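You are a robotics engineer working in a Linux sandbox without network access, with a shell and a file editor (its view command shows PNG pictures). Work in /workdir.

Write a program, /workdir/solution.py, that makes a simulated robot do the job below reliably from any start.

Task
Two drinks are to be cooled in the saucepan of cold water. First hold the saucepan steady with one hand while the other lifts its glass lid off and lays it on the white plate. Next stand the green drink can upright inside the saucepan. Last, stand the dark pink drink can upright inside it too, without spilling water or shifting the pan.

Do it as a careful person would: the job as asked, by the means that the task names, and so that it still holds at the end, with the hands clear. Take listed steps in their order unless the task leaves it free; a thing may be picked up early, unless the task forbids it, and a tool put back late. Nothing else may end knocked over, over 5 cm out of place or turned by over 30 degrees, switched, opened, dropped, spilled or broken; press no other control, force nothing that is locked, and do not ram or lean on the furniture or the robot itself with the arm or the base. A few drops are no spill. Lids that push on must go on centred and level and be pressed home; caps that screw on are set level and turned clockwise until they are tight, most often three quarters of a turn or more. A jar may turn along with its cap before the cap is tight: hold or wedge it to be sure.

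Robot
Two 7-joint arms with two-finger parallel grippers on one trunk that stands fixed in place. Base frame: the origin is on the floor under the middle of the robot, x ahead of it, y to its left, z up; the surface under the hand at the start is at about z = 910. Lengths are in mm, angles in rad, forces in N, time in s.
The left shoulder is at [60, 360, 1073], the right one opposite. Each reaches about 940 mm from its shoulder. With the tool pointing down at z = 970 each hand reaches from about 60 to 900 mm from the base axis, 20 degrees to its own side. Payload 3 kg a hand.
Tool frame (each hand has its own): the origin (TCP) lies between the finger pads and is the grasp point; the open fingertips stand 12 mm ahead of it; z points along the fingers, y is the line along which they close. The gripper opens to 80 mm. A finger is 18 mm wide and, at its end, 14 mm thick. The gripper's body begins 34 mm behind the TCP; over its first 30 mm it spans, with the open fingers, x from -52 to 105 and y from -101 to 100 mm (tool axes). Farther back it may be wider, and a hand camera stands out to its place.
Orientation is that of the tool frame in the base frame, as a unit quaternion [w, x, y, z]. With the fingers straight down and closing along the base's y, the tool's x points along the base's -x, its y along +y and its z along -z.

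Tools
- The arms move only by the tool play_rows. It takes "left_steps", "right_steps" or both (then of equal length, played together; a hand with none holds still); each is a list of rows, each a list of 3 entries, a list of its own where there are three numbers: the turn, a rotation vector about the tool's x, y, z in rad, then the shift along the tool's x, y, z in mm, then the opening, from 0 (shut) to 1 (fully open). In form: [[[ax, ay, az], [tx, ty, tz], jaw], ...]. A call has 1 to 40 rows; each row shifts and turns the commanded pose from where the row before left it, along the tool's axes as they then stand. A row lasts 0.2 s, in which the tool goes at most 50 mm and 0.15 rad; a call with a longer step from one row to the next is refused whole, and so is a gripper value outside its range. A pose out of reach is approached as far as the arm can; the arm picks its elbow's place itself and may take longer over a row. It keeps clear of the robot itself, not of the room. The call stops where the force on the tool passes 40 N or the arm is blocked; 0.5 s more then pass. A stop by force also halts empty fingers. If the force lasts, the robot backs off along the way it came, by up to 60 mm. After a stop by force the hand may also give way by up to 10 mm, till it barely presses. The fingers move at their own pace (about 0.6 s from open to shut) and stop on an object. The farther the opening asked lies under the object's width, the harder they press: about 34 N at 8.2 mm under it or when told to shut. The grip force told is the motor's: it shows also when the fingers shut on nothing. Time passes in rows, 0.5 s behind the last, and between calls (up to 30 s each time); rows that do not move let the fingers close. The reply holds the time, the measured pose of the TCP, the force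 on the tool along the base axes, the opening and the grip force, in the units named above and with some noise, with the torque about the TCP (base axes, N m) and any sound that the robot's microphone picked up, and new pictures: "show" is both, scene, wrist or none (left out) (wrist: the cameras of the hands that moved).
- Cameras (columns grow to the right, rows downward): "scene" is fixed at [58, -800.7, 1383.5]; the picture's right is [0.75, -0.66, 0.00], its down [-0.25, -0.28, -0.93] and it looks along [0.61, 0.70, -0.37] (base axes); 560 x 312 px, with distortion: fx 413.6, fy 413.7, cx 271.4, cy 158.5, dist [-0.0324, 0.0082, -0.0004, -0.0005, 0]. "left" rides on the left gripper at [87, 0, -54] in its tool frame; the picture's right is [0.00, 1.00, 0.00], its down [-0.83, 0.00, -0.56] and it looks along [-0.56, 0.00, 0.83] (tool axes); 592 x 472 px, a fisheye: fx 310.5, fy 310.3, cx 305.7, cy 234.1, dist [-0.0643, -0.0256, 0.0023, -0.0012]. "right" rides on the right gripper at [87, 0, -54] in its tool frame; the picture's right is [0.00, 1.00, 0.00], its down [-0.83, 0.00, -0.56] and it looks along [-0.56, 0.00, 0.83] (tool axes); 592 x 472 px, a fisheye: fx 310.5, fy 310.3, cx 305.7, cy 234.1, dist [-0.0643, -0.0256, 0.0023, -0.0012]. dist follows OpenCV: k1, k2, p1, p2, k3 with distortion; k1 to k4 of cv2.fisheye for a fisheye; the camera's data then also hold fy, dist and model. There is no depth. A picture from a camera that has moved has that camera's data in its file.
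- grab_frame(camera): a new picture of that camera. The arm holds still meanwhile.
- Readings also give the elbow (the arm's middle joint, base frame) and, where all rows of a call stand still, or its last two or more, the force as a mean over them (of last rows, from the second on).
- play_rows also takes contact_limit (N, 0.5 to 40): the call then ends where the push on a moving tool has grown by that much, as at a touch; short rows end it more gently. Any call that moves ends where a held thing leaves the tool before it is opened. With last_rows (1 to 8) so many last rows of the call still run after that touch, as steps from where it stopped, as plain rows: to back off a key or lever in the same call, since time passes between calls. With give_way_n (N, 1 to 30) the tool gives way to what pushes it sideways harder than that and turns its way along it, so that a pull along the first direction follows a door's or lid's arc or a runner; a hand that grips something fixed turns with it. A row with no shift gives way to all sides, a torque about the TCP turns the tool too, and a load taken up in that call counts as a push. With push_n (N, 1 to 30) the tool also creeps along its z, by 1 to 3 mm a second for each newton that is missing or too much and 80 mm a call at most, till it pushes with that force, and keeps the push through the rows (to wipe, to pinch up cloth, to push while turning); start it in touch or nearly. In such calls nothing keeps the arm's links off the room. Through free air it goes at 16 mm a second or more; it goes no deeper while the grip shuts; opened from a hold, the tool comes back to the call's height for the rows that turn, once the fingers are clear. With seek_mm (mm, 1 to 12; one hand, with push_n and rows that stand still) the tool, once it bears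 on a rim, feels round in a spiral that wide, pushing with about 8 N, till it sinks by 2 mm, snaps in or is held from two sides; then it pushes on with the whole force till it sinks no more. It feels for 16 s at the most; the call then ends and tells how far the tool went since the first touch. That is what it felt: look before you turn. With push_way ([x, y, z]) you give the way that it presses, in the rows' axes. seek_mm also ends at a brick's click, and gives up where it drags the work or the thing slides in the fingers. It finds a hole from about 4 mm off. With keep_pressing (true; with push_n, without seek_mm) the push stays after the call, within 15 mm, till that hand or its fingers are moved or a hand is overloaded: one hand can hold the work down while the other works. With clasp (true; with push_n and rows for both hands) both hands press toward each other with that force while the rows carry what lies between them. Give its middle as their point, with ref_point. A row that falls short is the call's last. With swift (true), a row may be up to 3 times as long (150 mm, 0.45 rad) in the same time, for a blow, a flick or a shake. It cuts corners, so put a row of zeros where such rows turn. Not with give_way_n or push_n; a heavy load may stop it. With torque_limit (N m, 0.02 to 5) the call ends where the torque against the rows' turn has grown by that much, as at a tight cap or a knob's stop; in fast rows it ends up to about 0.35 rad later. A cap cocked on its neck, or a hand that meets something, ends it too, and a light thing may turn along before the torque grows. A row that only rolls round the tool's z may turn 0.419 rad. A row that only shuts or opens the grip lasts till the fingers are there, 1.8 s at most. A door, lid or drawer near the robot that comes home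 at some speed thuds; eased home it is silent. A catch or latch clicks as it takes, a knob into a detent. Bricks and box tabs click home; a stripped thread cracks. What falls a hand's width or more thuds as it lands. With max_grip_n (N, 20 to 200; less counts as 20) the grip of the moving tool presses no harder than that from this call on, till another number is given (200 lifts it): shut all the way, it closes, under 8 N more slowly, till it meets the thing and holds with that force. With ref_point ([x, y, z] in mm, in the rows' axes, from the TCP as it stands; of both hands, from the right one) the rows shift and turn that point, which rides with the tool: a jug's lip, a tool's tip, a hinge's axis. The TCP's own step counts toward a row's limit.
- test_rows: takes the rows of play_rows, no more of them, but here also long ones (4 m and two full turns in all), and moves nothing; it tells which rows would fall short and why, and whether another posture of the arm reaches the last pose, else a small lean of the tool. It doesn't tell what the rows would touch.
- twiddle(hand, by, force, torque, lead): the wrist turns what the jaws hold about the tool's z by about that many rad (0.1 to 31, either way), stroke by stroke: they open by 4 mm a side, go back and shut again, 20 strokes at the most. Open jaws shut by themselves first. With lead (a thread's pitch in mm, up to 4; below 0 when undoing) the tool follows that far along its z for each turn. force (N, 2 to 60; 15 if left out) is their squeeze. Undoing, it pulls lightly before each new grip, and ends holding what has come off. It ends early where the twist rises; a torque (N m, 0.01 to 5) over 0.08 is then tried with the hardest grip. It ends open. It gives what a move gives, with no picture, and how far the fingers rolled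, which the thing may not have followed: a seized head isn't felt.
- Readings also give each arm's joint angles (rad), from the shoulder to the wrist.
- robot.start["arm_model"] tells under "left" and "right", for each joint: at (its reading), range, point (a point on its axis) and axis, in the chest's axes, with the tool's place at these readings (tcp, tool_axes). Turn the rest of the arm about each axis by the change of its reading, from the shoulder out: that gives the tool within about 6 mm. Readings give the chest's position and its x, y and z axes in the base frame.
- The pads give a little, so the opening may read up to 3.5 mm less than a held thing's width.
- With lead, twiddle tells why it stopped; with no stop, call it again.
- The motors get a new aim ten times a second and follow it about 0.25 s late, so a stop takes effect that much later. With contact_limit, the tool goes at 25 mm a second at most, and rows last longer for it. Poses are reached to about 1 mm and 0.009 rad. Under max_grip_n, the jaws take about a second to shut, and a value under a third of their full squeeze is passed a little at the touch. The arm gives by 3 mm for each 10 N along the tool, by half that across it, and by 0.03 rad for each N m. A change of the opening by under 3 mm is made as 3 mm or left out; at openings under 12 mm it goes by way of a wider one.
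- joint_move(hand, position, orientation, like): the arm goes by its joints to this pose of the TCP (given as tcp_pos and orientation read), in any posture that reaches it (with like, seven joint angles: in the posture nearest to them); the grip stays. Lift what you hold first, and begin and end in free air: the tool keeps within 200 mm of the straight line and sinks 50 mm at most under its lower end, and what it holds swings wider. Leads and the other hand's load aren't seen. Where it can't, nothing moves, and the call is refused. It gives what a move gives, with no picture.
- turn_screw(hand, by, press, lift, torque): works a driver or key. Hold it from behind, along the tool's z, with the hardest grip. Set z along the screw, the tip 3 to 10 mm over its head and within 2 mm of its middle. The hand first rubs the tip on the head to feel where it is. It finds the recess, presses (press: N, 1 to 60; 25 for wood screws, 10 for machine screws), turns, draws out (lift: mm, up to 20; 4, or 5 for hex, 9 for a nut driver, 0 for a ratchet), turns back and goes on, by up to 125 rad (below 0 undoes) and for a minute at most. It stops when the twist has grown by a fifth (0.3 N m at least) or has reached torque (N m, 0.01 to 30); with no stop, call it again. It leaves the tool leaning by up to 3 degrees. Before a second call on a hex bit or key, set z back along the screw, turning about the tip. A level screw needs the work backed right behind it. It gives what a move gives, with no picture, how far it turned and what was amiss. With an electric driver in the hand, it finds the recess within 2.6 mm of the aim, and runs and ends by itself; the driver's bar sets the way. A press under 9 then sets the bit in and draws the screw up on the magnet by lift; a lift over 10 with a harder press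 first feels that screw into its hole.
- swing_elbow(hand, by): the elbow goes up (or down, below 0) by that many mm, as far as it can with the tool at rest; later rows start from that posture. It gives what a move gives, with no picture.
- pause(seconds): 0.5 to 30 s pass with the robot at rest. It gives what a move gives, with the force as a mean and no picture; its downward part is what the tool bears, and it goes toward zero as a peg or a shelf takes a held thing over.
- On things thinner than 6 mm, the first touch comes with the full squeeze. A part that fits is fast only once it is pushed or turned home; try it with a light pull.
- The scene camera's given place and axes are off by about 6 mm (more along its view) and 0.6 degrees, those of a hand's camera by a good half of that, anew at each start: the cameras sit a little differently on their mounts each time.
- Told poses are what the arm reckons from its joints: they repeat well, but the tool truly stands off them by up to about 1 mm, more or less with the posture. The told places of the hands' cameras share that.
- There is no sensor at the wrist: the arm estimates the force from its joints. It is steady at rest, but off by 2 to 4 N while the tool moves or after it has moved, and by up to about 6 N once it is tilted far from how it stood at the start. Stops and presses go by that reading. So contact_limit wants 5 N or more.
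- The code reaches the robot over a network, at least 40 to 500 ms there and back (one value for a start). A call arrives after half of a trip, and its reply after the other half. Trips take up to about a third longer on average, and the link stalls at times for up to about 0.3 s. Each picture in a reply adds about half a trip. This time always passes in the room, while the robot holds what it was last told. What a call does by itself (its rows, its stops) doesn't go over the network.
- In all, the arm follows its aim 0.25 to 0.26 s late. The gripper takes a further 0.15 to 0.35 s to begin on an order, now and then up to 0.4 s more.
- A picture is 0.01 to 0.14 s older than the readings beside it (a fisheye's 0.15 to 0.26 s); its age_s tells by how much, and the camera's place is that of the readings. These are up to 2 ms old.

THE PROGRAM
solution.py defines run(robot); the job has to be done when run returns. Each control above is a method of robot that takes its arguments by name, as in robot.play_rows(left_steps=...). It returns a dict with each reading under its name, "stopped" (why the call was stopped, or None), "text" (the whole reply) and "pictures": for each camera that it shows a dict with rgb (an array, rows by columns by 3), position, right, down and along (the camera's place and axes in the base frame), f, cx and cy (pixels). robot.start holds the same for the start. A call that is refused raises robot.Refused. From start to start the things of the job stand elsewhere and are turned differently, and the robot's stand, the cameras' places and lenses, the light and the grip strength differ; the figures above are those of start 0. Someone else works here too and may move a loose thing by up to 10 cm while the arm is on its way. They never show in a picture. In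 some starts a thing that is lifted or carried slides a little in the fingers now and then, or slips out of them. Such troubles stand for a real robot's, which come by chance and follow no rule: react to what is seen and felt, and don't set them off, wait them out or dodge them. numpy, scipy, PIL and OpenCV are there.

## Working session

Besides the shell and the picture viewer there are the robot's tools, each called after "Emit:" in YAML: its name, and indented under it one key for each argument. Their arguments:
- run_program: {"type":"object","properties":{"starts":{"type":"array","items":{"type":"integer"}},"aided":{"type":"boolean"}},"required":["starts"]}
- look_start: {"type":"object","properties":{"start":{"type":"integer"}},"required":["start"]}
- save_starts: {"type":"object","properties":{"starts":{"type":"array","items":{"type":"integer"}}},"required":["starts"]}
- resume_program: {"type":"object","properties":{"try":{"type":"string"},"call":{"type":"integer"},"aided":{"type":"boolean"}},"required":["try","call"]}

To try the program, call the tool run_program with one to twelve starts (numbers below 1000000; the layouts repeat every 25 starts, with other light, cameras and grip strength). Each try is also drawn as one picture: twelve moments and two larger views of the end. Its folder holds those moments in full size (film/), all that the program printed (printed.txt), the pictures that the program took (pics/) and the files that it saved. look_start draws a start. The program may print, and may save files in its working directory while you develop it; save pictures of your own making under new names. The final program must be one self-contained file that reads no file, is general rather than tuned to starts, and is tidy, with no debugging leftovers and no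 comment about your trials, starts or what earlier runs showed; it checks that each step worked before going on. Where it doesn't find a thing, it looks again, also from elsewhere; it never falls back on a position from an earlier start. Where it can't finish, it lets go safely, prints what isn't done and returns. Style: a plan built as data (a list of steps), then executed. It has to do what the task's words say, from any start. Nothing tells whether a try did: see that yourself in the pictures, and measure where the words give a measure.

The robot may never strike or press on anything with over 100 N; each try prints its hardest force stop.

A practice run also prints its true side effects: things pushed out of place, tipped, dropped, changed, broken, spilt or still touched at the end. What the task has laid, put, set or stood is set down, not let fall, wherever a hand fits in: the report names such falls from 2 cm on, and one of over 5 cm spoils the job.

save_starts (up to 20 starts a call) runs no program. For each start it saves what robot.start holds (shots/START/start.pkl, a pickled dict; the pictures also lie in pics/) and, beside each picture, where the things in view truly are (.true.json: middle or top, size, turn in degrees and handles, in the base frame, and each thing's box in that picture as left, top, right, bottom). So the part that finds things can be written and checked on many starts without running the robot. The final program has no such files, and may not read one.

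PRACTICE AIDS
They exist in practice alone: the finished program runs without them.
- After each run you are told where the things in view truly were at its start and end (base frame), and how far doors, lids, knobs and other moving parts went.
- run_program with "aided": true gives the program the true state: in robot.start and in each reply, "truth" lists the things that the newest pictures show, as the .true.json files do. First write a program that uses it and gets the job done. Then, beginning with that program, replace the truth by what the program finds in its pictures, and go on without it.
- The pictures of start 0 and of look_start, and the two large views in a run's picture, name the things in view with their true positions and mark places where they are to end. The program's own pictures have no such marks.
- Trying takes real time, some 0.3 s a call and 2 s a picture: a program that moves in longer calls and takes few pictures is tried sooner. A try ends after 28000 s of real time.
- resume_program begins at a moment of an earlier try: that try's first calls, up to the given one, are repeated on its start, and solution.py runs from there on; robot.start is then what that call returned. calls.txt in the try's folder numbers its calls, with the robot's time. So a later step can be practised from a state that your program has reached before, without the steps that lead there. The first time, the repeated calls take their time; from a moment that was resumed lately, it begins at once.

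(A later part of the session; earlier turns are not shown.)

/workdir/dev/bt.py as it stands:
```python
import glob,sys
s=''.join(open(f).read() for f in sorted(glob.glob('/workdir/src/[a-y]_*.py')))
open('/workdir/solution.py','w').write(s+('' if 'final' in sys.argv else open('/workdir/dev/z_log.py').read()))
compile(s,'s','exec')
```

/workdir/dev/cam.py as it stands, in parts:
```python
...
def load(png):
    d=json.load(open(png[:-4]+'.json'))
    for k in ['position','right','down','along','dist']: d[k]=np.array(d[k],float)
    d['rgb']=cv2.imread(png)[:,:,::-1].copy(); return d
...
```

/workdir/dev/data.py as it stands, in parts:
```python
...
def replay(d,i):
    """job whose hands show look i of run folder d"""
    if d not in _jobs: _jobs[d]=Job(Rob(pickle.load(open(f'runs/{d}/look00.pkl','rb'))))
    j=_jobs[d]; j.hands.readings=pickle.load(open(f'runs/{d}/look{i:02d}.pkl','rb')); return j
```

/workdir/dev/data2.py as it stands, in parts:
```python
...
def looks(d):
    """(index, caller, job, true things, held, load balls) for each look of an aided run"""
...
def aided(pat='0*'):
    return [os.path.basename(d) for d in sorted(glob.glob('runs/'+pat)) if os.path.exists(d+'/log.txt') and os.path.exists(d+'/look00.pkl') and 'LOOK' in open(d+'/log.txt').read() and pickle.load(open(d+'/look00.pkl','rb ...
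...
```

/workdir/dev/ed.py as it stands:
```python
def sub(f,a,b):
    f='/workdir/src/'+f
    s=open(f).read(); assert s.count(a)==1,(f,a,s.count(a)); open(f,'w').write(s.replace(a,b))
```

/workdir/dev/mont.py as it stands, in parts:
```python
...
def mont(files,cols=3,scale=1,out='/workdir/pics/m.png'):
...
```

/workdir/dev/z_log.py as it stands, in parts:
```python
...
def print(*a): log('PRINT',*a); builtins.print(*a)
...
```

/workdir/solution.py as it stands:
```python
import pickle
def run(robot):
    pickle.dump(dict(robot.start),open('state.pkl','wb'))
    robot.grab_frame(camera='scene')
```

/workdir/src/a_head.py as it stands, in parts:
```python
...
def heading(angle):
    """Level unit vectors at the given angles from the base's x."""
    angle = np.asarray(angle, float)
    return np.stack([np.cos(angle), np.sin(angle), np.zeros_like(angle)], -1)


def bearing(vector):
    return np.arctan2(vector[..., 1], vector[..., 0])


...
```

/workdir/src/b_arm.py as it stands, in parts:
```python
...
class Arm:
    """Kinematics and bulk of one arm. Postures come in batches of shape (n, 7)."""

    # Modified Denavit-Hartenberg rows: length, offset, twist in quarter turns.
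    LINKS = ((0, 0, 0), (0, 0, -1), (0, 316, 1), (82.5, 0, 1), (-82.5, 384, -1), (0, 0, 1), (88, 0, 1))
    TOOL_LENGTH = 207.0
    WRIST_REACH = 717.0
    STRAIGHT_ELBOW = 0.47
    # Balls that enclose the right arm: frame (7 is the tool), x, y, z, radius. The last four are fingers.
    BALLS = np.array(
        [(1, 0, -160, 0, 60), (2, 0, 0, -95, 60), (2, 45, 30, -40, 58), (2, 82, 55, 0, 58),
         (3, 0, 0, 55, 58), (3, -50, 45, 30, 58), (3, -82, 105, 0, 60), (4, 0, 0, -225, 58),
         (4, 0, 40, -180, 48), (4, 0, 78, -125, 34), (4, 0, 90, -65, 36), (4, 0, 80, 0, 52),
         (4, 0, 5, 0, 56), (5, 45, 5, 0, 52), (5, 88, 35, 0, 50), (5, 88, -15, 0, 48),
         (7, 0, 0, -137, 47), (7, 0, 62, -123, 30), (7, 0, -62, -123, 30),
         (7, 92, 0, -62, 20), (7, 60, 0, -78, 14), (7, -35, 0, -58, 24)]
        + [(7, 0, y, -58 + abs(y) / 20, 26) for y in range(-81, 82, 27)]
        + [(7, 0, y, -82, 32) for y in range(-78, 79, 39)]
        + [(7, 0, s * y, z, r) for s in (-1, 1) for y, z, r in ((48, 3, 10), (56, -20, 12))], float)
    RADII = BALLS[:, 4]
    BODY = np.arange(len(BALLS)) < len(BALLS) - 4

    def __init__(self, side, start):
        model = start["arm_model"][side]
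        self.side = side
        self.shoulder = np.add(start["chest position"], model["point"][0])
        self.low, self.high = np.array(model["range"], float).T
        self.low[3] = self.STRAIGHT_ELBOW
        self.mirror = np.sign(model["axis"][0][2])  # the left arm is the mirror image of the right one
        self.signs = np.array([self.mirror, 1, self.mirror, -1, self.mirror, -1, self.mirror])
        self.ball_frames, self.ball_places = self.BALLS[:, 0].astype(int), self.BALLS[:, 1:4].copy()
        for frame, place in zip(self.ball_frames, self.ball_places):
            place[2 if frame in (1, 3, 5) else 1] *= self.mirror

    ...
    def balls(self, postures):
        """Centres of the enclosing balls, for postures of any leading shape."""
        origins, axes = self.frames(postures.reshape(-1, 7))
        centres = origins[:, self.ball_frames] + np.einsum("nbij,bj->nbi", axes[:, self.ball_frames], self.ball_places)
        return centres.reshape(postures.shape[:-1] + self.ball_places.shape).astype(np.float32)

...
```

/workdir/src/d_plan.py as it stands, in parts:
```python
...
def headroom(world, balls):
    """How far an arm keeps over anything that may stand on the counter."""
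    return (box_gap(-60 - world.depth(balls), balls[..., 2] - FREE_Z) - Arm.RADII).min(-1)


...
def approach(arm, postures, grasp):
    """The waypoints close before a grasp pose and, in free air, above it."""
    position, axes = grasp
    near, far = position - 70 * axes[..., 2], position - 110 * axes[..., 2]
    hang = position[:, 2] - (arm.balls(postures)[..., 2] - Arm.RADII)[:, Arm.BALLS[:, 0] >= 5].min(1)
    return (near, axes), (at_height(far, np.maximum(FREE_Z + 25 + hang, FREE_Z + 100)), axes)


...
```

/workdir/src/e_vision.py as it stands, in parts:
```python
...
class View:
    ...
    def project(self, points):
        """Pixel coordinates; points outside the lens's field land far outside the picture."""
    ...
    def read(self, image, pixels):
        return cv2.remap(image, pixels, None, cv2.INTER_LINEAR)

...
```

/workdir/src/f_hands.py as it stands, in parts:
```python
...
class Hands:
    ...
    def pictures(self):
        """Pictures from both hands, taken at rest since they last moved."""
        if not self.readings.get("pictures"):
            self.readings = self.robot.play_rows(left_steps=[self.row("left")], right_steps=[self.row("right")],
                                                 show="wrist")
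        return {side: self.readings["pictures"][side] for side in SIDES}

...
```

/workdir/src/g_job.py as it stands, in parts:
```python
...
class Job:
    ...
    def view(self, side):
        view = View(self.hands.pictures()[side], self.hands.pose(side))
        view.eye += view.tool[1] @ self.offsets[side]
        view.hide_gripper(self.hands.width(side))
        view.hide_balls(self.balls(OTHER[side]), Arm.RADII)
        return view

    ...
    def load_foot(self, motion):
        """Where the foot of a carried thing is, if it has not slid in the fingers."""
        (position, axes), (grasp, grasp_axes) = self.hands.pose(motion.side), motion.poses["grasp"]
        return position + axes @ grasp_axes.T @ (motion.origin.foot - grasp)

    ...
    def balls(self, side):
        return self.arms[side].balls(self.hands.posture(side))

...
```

```bash
cd /workdir && python3 dev/bt.py; ls runs/013_start52005 runs/013_start52005/pics; cat > dev/w7.py <<'EOF'
exec(open('/workdir/dev/data2.py').read())
st=pickle.load(open('runs/012_start52005/look00.pkl','rb')); arms={h:Arm(h,st) for h in SIDES}
r=pickle.load(open('runs/013_start52005/state.pkl','rb'))
print(r['text'][:400])
for r in (pickle.load(open('runs/012_start52005/look08.pkl','rb')),r):
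  B={h:arms[h].balls(np.array(r[h+'_joint angles'])) for h in SIDES}
  print([r[h+'_joint angles'] for h in SIDES],[r[h+'_elbow'] for h in SIDES])
  D=np.linalg.norm(B['right'][:,None]-B['left'][None],axis=-1)-Arm.RADII[:,None]-Arm.RADII
  for k in np.argsort(D.ravel())[:5]: print(np.unravel_index(k,D.shape),D.ravel()[k])
print(B['right'][:8],B['left'][8:17])
EOF
python3 dev/w7.py | sed 's/np.int64//g'; python3 -c "
import cv2
im=cv2.imread('/workdir/runs/013_start52005/film.png'); print(im.shape); cv2.imwrite('/workdir/pics/m.png',im[-im.shape[0]*2//5:])"
```

```text
runs/013_start52005:
calls.txt
film
film.png
pics
printed.txt
solution.py
state.pkl

runs/013_start52005/pics:
043_scene.json
043_scene.png
time_s: 75.6
left_tcp_pos: [395.1, -320.7, 993.1]
left_orientation: [0.264, -0.003, 0.965, 0.001]
left_contact_force: [-0.7, 0.4, 0.9]
left_wrist_torque: [-0.14, -0.11, 0.24]
left_width: 24.0
left_grasp_force: 20.5
left_joint angles: [1.824, 0.843, -0.862, 1.431, 0.131, 0.885, 1.157]
left_elbow: [53.1, 81.1, 1243.0]
right_tcp_pos: [513.3, 11.8, 1148.8]
right_orientation: [-0.045, -0.611, 0.789, 0.
[[1.822, 0.843, -0.86, 1.433, 0.131, 0.878, 1.15], [0.686, 0.218, 0.169, 1.813, -0.045, 0.981, 0.04]] [[53.0, 81.1, 1242.9], [166.0, -255.7, 1363.9]]
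((0), (11)) 58.742095947265625
((0), (10)) 58.82049560546875
((4), (14)) 68.14932250976562
((3), (7)) 69.81843566894531
((0), (9)) 76.34381103515625
[[1.824, 0.843, -0.862, 1.431, 0.131, 0.885, 1.157], [-0.087, 0.19, 0.815, 1.679, -0.04, 1.415, -0.586]] [[53.1, 81.1, 1243.0], [179.9, -310.0, 1373.0]]
((0), (11)) 66.72886657714844
((4), (14)) 66.97573852539062
((0), (10)) 74.95635986328125
((0), (14)) 78.01637268066406
((1), (14)) 85.92890930175781
[[  90.2  -362.53 1230.12]
 [ 101.68 -363.53 1290.02]
 [ 125.5  -312.08 1342.33]
 [ 143.88 -269.44 1380.25]
 [ 216.   -351.1  1365.07]
 [ 244.94 -299.79 1406.05]
 [ 276.47 -235.79 1426.88]
 [ 314.92 -199.88 1414.68]] [[ 120.   -130.5  1205.1 ]
 [ 122.83 -184.64 1165.98]
 [ 149.06 -231.75 1137.06]
 [ 195.54 -273.47 1116.47]
 [ 254.48 -243.06 1151.5 ]
 [ 271.68 -282.19 1167.24]
 [ 271.52 -321.65 1201.77]
 [ 296.97 -321.39 1158.73]
 [ 324.96 -321.11 1111.38]]
(1000, 1280, 3)
```

View /workdir/pics/m.png

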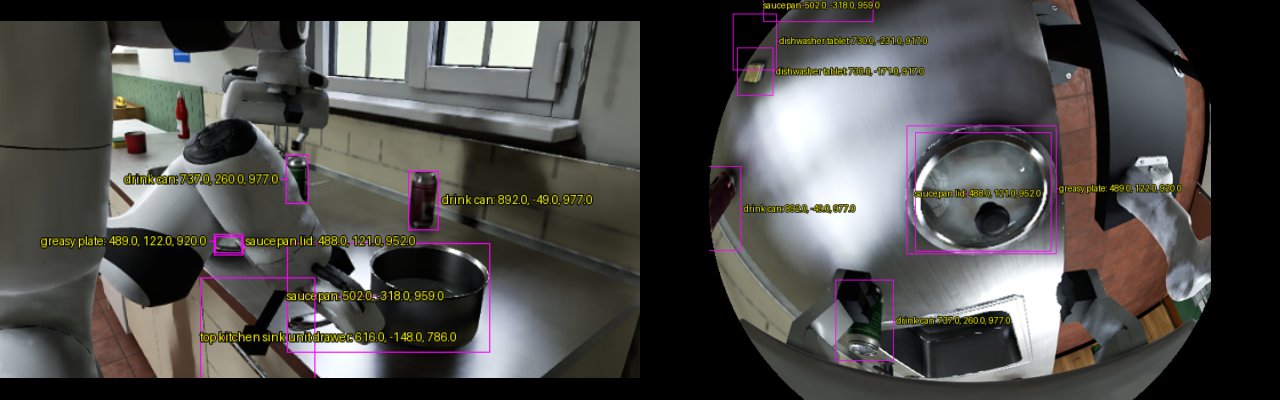

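```bash
cd /workdir && cat > /tmp/e2.py <<'EOF'
import sys; sys.path.insert(0,'/workdir/dev')
from ed import sub
sub('b_arm.py',"""        [(1, 0, -160, 0, 60), (2, 0, 0, -95, 60),""","""        [(1, 0, 0, -72, 62), (1, 0, 0, 72, 62), (1, 0, -80, 35, 60),
         (1, 0, -160, 0, 60), (2, 0, 0, -95, 60),""")
sub('d_plan.py',"""balls[..., 2] - FREE_Z) - Arm.RADII).min(-1)""","""balls[..., 2] - FREE_Z) - Arm.RADII)[..., Arm.LINK > 1].min(-1)""")
sub('d_plan.py',"Arm.BALLS[:, 0] >= 5","Arm.LINK >= 5")
sub('b_arm.py',"    RADII = BALLS[:, 4]\n","    LINK, RADII = BALLS[:, 0].astype(int), BALLS[:, 4]\n")
sub('b_arm.py',"""        self.ball_frames, self.ball_places = self.BALLS[:, 0].astype(int), self.BALLS[:, 1:4].copy()
        for frame, place in zip(self.ball_frames, self.ball_places):
            place[2 if frame in (1, 3, 5) else 1] *= self.mirror""","""        self.ball_places = self.BALLS[:, 1:4].copy()
        for link, place in zip(self.LINK, self.ball_places):
            place[2 if link in (1, 3, 5) else 1] *= self.mirror""")
sub('b_arm.py','origins[:, self.ball_frames] + np.einsum("nbij,bj->nbi", axes[:, self.ball_frames], self.ball_places)','origins[:, self.LINK] + np.einsum("nbij,bj->nbi", axes[:, self.LINK], self.ball_places)')
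sub('b_arm.py','the right arm: frame (7 is the tool)','the right arm: link (7 is the tool)')
EOF
python3 /tmp/e2.py; python3 dev/w7.py | sed 's/np.int64//g' | sed -n '12,24p' | cut -c1-60; for d in runs/008_start16 runs/010_start16 runs/011_start38 runs/012_start74012 runs/012_start1022; do echo == $d; grep -E "PLAN_CAN|carry|SLIDE|PRINT" $d/log.txt | awk '/PLAN_CAN/{f=1} f' | cut -c1-110 | sed "s/\['stops.*//; s/SLIDE_BETWEEN/  S/" | head -44; done
```

```text
[[1.822, 0.843, -0.86, 1.433, 0.131, 0.878, 1.15], [0.686, 0
((2), (13)) 38.54444885253906
((2), (14)) 45.13600158691406
((3), (14)) 58.742095947265625
((3), (13)) 58.82049560546875
((0), (14)) 60.19000244140625
[[1.824, 0.843, -0.862, 1.431, 0.131, 0.885, 1.157], [-0.087
((1), (13)) 20.854354858398438
((2), (14)) 21.411300659179688
((2), (13)) 23.079818725585938
((1), (14)) 23.097244262695312
((1), (12)) 54.178955078125
[[  53.84 -431.63 1073.  ]
== runs/008_start16
PLAN_CAN_MOVE left green can c3.2 lean50 sl0 cam-0.8
  304.1 carry l [751.4, -89.2, 1050.5] F [-1.2, 0.2, -3.7] w 57.8 21.0    
  S 0.0
  307.6 carry l [671.5, -60.2, 1198.0] F [-1.2, -0.6, -2.7] w 57.8 21.4    
  311.8 carry l [442.6, -156.8, 1198.5] F [0.5, -0.3, -1.9] w 57.8 20.9    
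  S 0.0
PLAN_CAN_MOVE left pink can c2.0 lean15 sl0 cam-0.3
  351.1 carry l [617.5, 85.2, 1046.7] F [0.6, -0.9, -2.4] w 57.8 21.3    
  S -0.5
  354.4 carry l [609.9, 112.6, 1194.8] F [-0.3, 0.0, -3.9] w 57.8 20.9    
  358.2 carry l [368.9, -155.1, 1194.9] F [-1.0, 0.1, -2.7] w 57.8 21.0    
  S 0.0
PRINT Done: the lid lies on the plate and both cans stand in the pan.
== runs/010_start16
PLAN_CAN_MOVE left green can c2.8 lean54 sl0 cam-0.8
  116.3 carry l [750.8, -90.4, 1049.9] F [-1.5, -0.5, -4.4] w 57.5 20.6    
  S 0.0
  119.4 carry l [673.5, -45.6, 1152.1] F [-1.0, -0.6, -2.0] w 57.3 20.4    
  123.5 carry l [425.8, -121.0, 1153.5] F [-0.4, -0.1, -1.8] w 57.3 20.3    
  S 0.5
PLAN_CAN_MOVE right pink can c2.6 lean9 sl0 cam-0.2
  162.2 carry r [616.8, 83.9, 1045.3] F [-0.7, -0.4, -3.3] w 57.3 20.7    
  S 21.5
PRINT Trying to stand the pink can in the pan: the pink can has slid in the fingers.
PLAN_CAN_MOVE right pink can c2.4 lean4 sl0 cam-0.1
  194.2 carry r [616.0, 84.7, 1044.2] F [0.9, 0.2, -3.4] w 57.3 21.0    
  S 0.0
  197.8 carry r [609.7, 79.7, 1235.8] F [0.3, -1.6, -3.4] w 57.3 21.4    
  201.2 carry r [387.7, -188.8, 1236.0] F [1.0, -0.9, -2.9] w 57.3 21.0    
  S 0.5
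PRINT Done: the lid lies on the plate and both cans stand in the pan.
== runs/011_start38
PLAN_CAN_MOVE left green can c0.9 lean25 sl0 cam-0.4
  114.2 carry l [800.6, 339.1, 1049.5] F [0.2, 0.9, -3.6] w 57.9 29.4    
  S -0.5
  116.9 carry l [800.5, 339.0, 1152.0] F [0.5, 0.2, -4.4] w 57.9 29.0    
  122.5 carry l [526.2, -198.5, 1148.3] F [-0.6, 0.5, -4.5] w 57.9 29.4    
  S 0.0
PLAN_CAN_MOVE left pink can c1.5 lean27 sl0 cam-0.5
  161.8 carry l [831.9, -13.6, 1051.1] F [-0.2, 0.7, -4.2] w 57.4 29.1    
  S -0.5
  164.3 carry l [811.7, -5.0, 1113.7] F [-0.4, -0.1, -0.5] w 0.0 21.2  STOP stopped in row 5 (left hand): the 
PRINT Trying to stand the pink can in the pan: the left hand was held up: stopped in row 5 (left hand): the he
PLAN_CAN_MOVE left pink can c1.3 lean24 sl0 cam-0.4
  191.5 carry l [825.3, -12.8, 1049.5] F [0.3, -0.7, -1.4] w 52.6 27.3    
  S 27.5
PRINT Trying to stand the pink can in the pan: the grip on the pink can is not sound.
PLAN_CAN_MOVE left pink can c1.3 lean27 sl0 cam-0.5
  224.2 carry l [825.5, -12.4, 1050.3] F [-0.8, 1.1, -4.1] w 56.8 28.7    
  S 21.5
PRINT Trying to stand the pink can in the pan: the pink can has slid in the fingers.
PLAN_CAN_MOVE left pink can c1.3 lean30 sl0 cam-0.5
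  255.9 carry l [823.9, -13.6, 1051.4] F [-0.1, 0.9, 1.6] w 51.9 12.3    
  S 29.5
PRINT Trying to stand the pink can in the pan: the grip on the pink can is not sound.
PLAN_CAN_MOVE left pink can c1.4 lean25 sl0 cam-0.4
  288.3 carry l [823.0, -13.9, 1050.0] F [0.0, 0.4, -4.1] w 57.4 28.6    
  S 0.5
  291.6 carry l [778.1, 1.6, 1196.2] F [-0.1, 0.3, -4.7] w 57.2 28.2    
  295.0 carry l [493.1, -132.9, 1196.0] F [1.4, 0.8, -4.1] w 57.2 28.7    
  S 0.5
PRINT Done: the lid lies on the plate and both cans stand in the pan.
== runs/012_start74012
PLAN_CAN_MOVE left green can c1.1 lean23 sl0 cam-0.4
  131.4 carry l [873.8, 260.9, 1049.1] F [-1.0, 0.0, -6.7] w 57.3 24.1    
  S 0.5
  134.4 carry l [831.9, 274.7, 1150.2] F [1.1, 0.5, -6.0] w 57.3 24.1    
  137.4 carry l [610.1, 113.2, 1151.0] F [0.7, -0.3, -5.8] w 57.3 24.2    
  S 0.5
PLAN_CAN_MOVE left pink can c3.5 lean44 sl0 cam0.7
  179.8 carry l [893.4, 64.1, 1052.3] F [1.3, 0.9, -0.4] w 49.9 22.6    
  S 58.5
PRINT Trying to stand the pink can in the pan: the grip on the pink can is not sound.
PLAN_CAN_MOVE left pink can c3.4 lean44 sl0 cam-0.7
  212.9 carry l [890.2, 63.0, 1051.2] F [0.7, -0.6, -5.7] w 57.5 23.9    
  S 0.5
  216.9 carry l [816.1, 40.7, 1244.1] F [1.9, -0.4, -7.2] w 57.5 23.8    
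  220.6 carry l [537.2, 114.8, 1241.8] F [1.0, -1.6, -6.7] w 57.5 23.9    
  S 0.0
PRINT Done: the lid lies on the plate and both cans stand in the pan.
== runs/012_start1022
PLAN_CAN_MOVE right green can c1.6 lean26 sl0 cam-0.4
  104.5 carry r [886.7, -126.3, 1049.8] F [-1.0, -1.0, -2.9] w 58.0 28.1    
  S 0.5
  107.6 carry r [839.1, -118.0, 1152.1] F [-1.5, -1.3, -2.2] w 58.0 27.8    
  110.3 carry r [600.2, -126.1, 1152.2] F [-1.0, -1.0, -2.2] w 58.0 28.2    
  S 0.0
PLAN_CAN_MOVE right pink can c2.0 lean41 sl0 cam-0.7
  149.3 carry r [929.0, -246.8, 1051.7] F [-0.9, -1.0, -1.7] w 57.2 28.1    
  S 0.0
  152.5 carry r [873.7, -256.0, 1162.1] F [-0.9, -1.2, 1.8] w 9.4 0.0  STOP stopped in row 7 (right hand): the
PRINT Trying to stand the pink can in the pan: the right hand was held up: stopped in row 7 (right hand): the 
PRINT Trying to stand the pink can in the pan: the pink can is not to be found.
PRINT Trying to stand the pink can in the pan: the pink can is not to be found.
PRINT Trying to stand the pink can in the pan: the pink can is not to be found.
PRINT Trying to stand the pink can in the pan: the pink can is not to be found.
PRINT Trying to stand the pink can in the pan: the pink can is not to be found.
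PRINT Trying to stand the pink can in the pan: the pink can is not to be found.
PRINT Trying to stand the pink can in the pan: the pink can is not to be found.
PRINT Trying to stand the pink can in the pan: the pink can is not to be found.
PRINT Trying to stand the pink can in the pan: the pink can is not to be found.
PRINT Trying to stand the pink can in the pan: the pink can is not to be found.
PRINT Trying to stand the pink can in the pan: the pink can is not to be found.
PRINT Trying to stand the pink can in the pan: the pink can is not to be found.
PRINT Not done: stand the pink can in the pan; take the hands clear.
```

```bash
cd /workdir && cat > dev/w8.py <<'EOF'
exec(open('/workdir/dev/data2.py').read())
c=np.array([918,-344,939.]); L=[]
for i in range(22,82):
    if not os.path.exists(f'runs/012_start1022/look{i}.pkl'): break
    j=replay('012_start1022',i)
    for h in SIDES:
        p=j.hands.pictures()[h]; L.append((np.linalg.norm(np.array(p['position'])-c),i,h))
L.sort(); ims=[]
for d,i,h in L[:24:2]:
    v=replay('012_start1022',i).view(h); u=np.int32(v.project(c)); im=np.pad(v.camera['rgb'][:,:,::-1],((80,80),(80,80),(0,0)))[u[1]:u[1]+160,u[0]:u[0]+160]
    ims.append(np.uint8(255*(im/255)**.7)); print(round(d),i,h,end='; ')
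mont(ims,4,2.2)
EOF
rm pics/m.png; python3 dev/w8.py
```

```text
261 22 right; 424 26 right; 438 53 right; 439 75 right; 439 77 right; 447 79 right; 465 80 right; 467 64 right; 480 68 right; 483 74 right; 485 28 right; 498 36 right; 
```

View /workdir/pics/m.png

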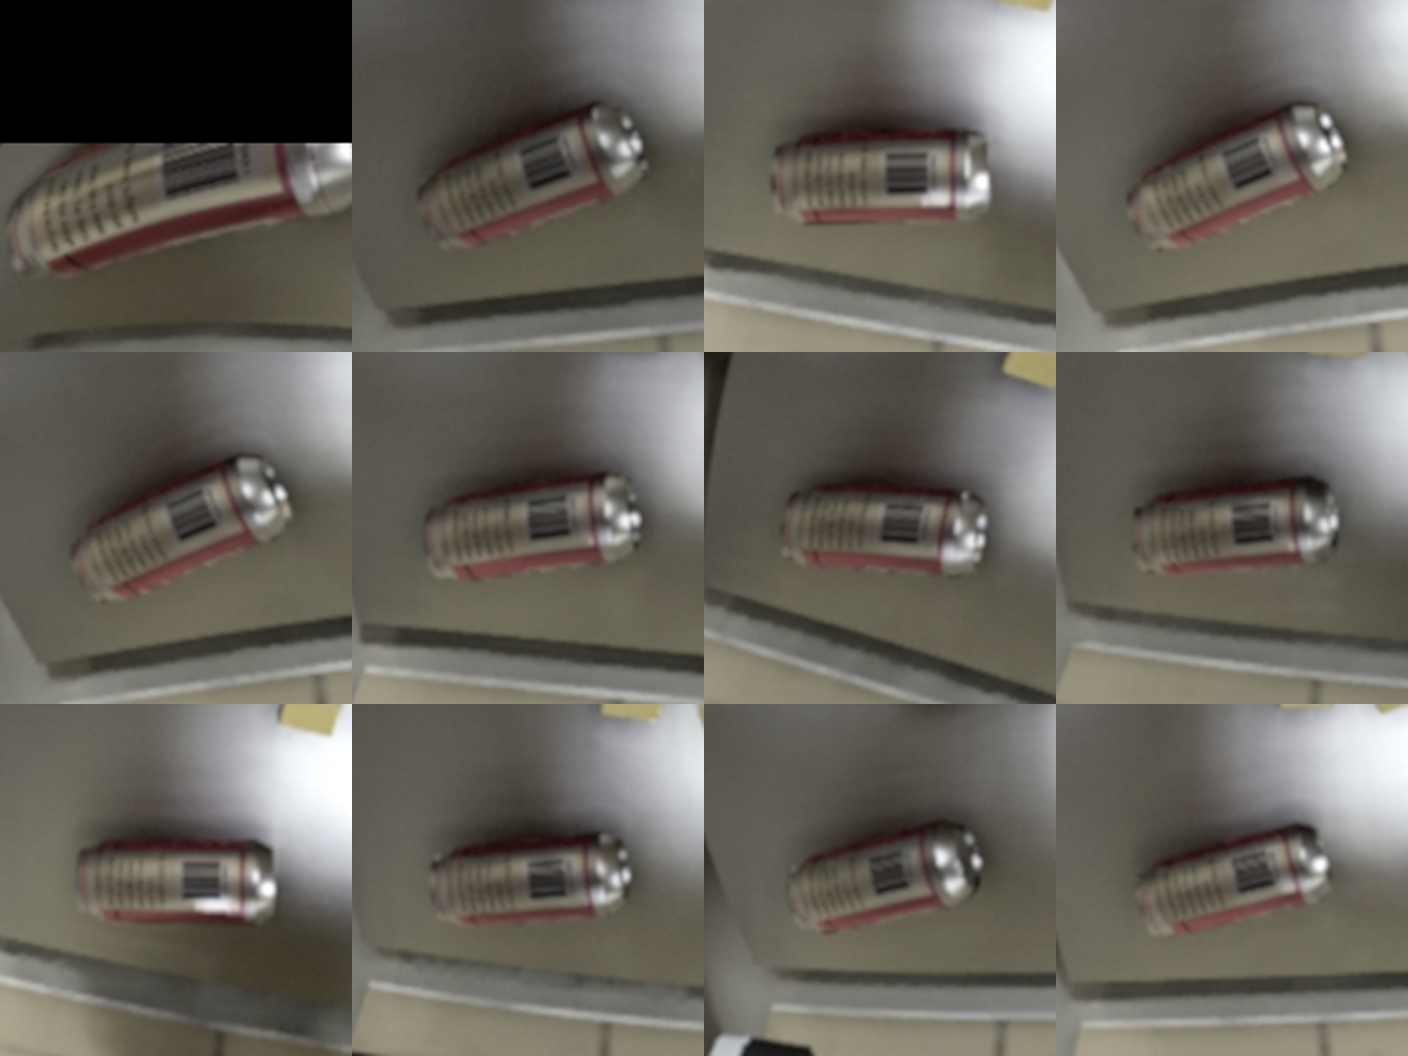

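```bash
cd /workdir && cat > dev/w9.py <<'EOF'
exec(open('/workdir/dev/data2.py').read())
L={0:[],134:[]}
for d in aided('008*')+aided('01[01]*'):
    for i,who,j,T,held,load in looks(d):
        for h in SIDES:
            p=j.hands.pictures()[h]; e=np.array(p['position'])
            for n in CANS:
                if n in held.values() or n not in T or T[n].foot[2]>912: continue
                for z in L:
                    ray=T[n].foot+z*UP-e; D=np.linalg.norm(ray)
                    if abs(ray[2])/D<(0.45 if z==0 else 0.3) and ray@p['along']/D>0.72: L[z].append((D,d,i,h,n,T[n].foot))
ims=[]
for z in L:
    L[z].sort(key=lambda x:x[0]); print([round(x[0]) for x in L[z][:8]])
    for D,d,i,h,n,f in L[z][:8]:
        v=replay(d,i).view(h); f=fit([v],SHAPES[n],np.append(f,0)[None]).state[:3]
        side=heading(bearing(v.eye-f)+np.pi/2); hh=np.arange(40,-10,-0.2)+(104 if z else 0); rr=np.arange(-38,38,0.2)
        P=f+hh[:,None,None]*UP+rr[None,:,None]*side; im=cv2.remap(v.camera['rgb'][:,:,::-1].copy(),v.project(P),None,cv2.INTER_CUBIC); im=np.uint8(255*(im/255)**.6)
        for a in range(0,140,10):
            for r in (-29,-24,24,29): cv2.circle(im,(int((r+38)*5),int((hh[0]-a)*5)),1,(0,255,255),-1)
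        ims.append(im)
mont(ims,4,1)
EOF
rm pics/m.png; OMP_NUM_THREADS=1 python3 dev/w9.py
```

```text
[285, 315, 323, 323, 323, 330, 330, 330]
[92, 95, 98, 98, 99, 99, 100, 100]
```

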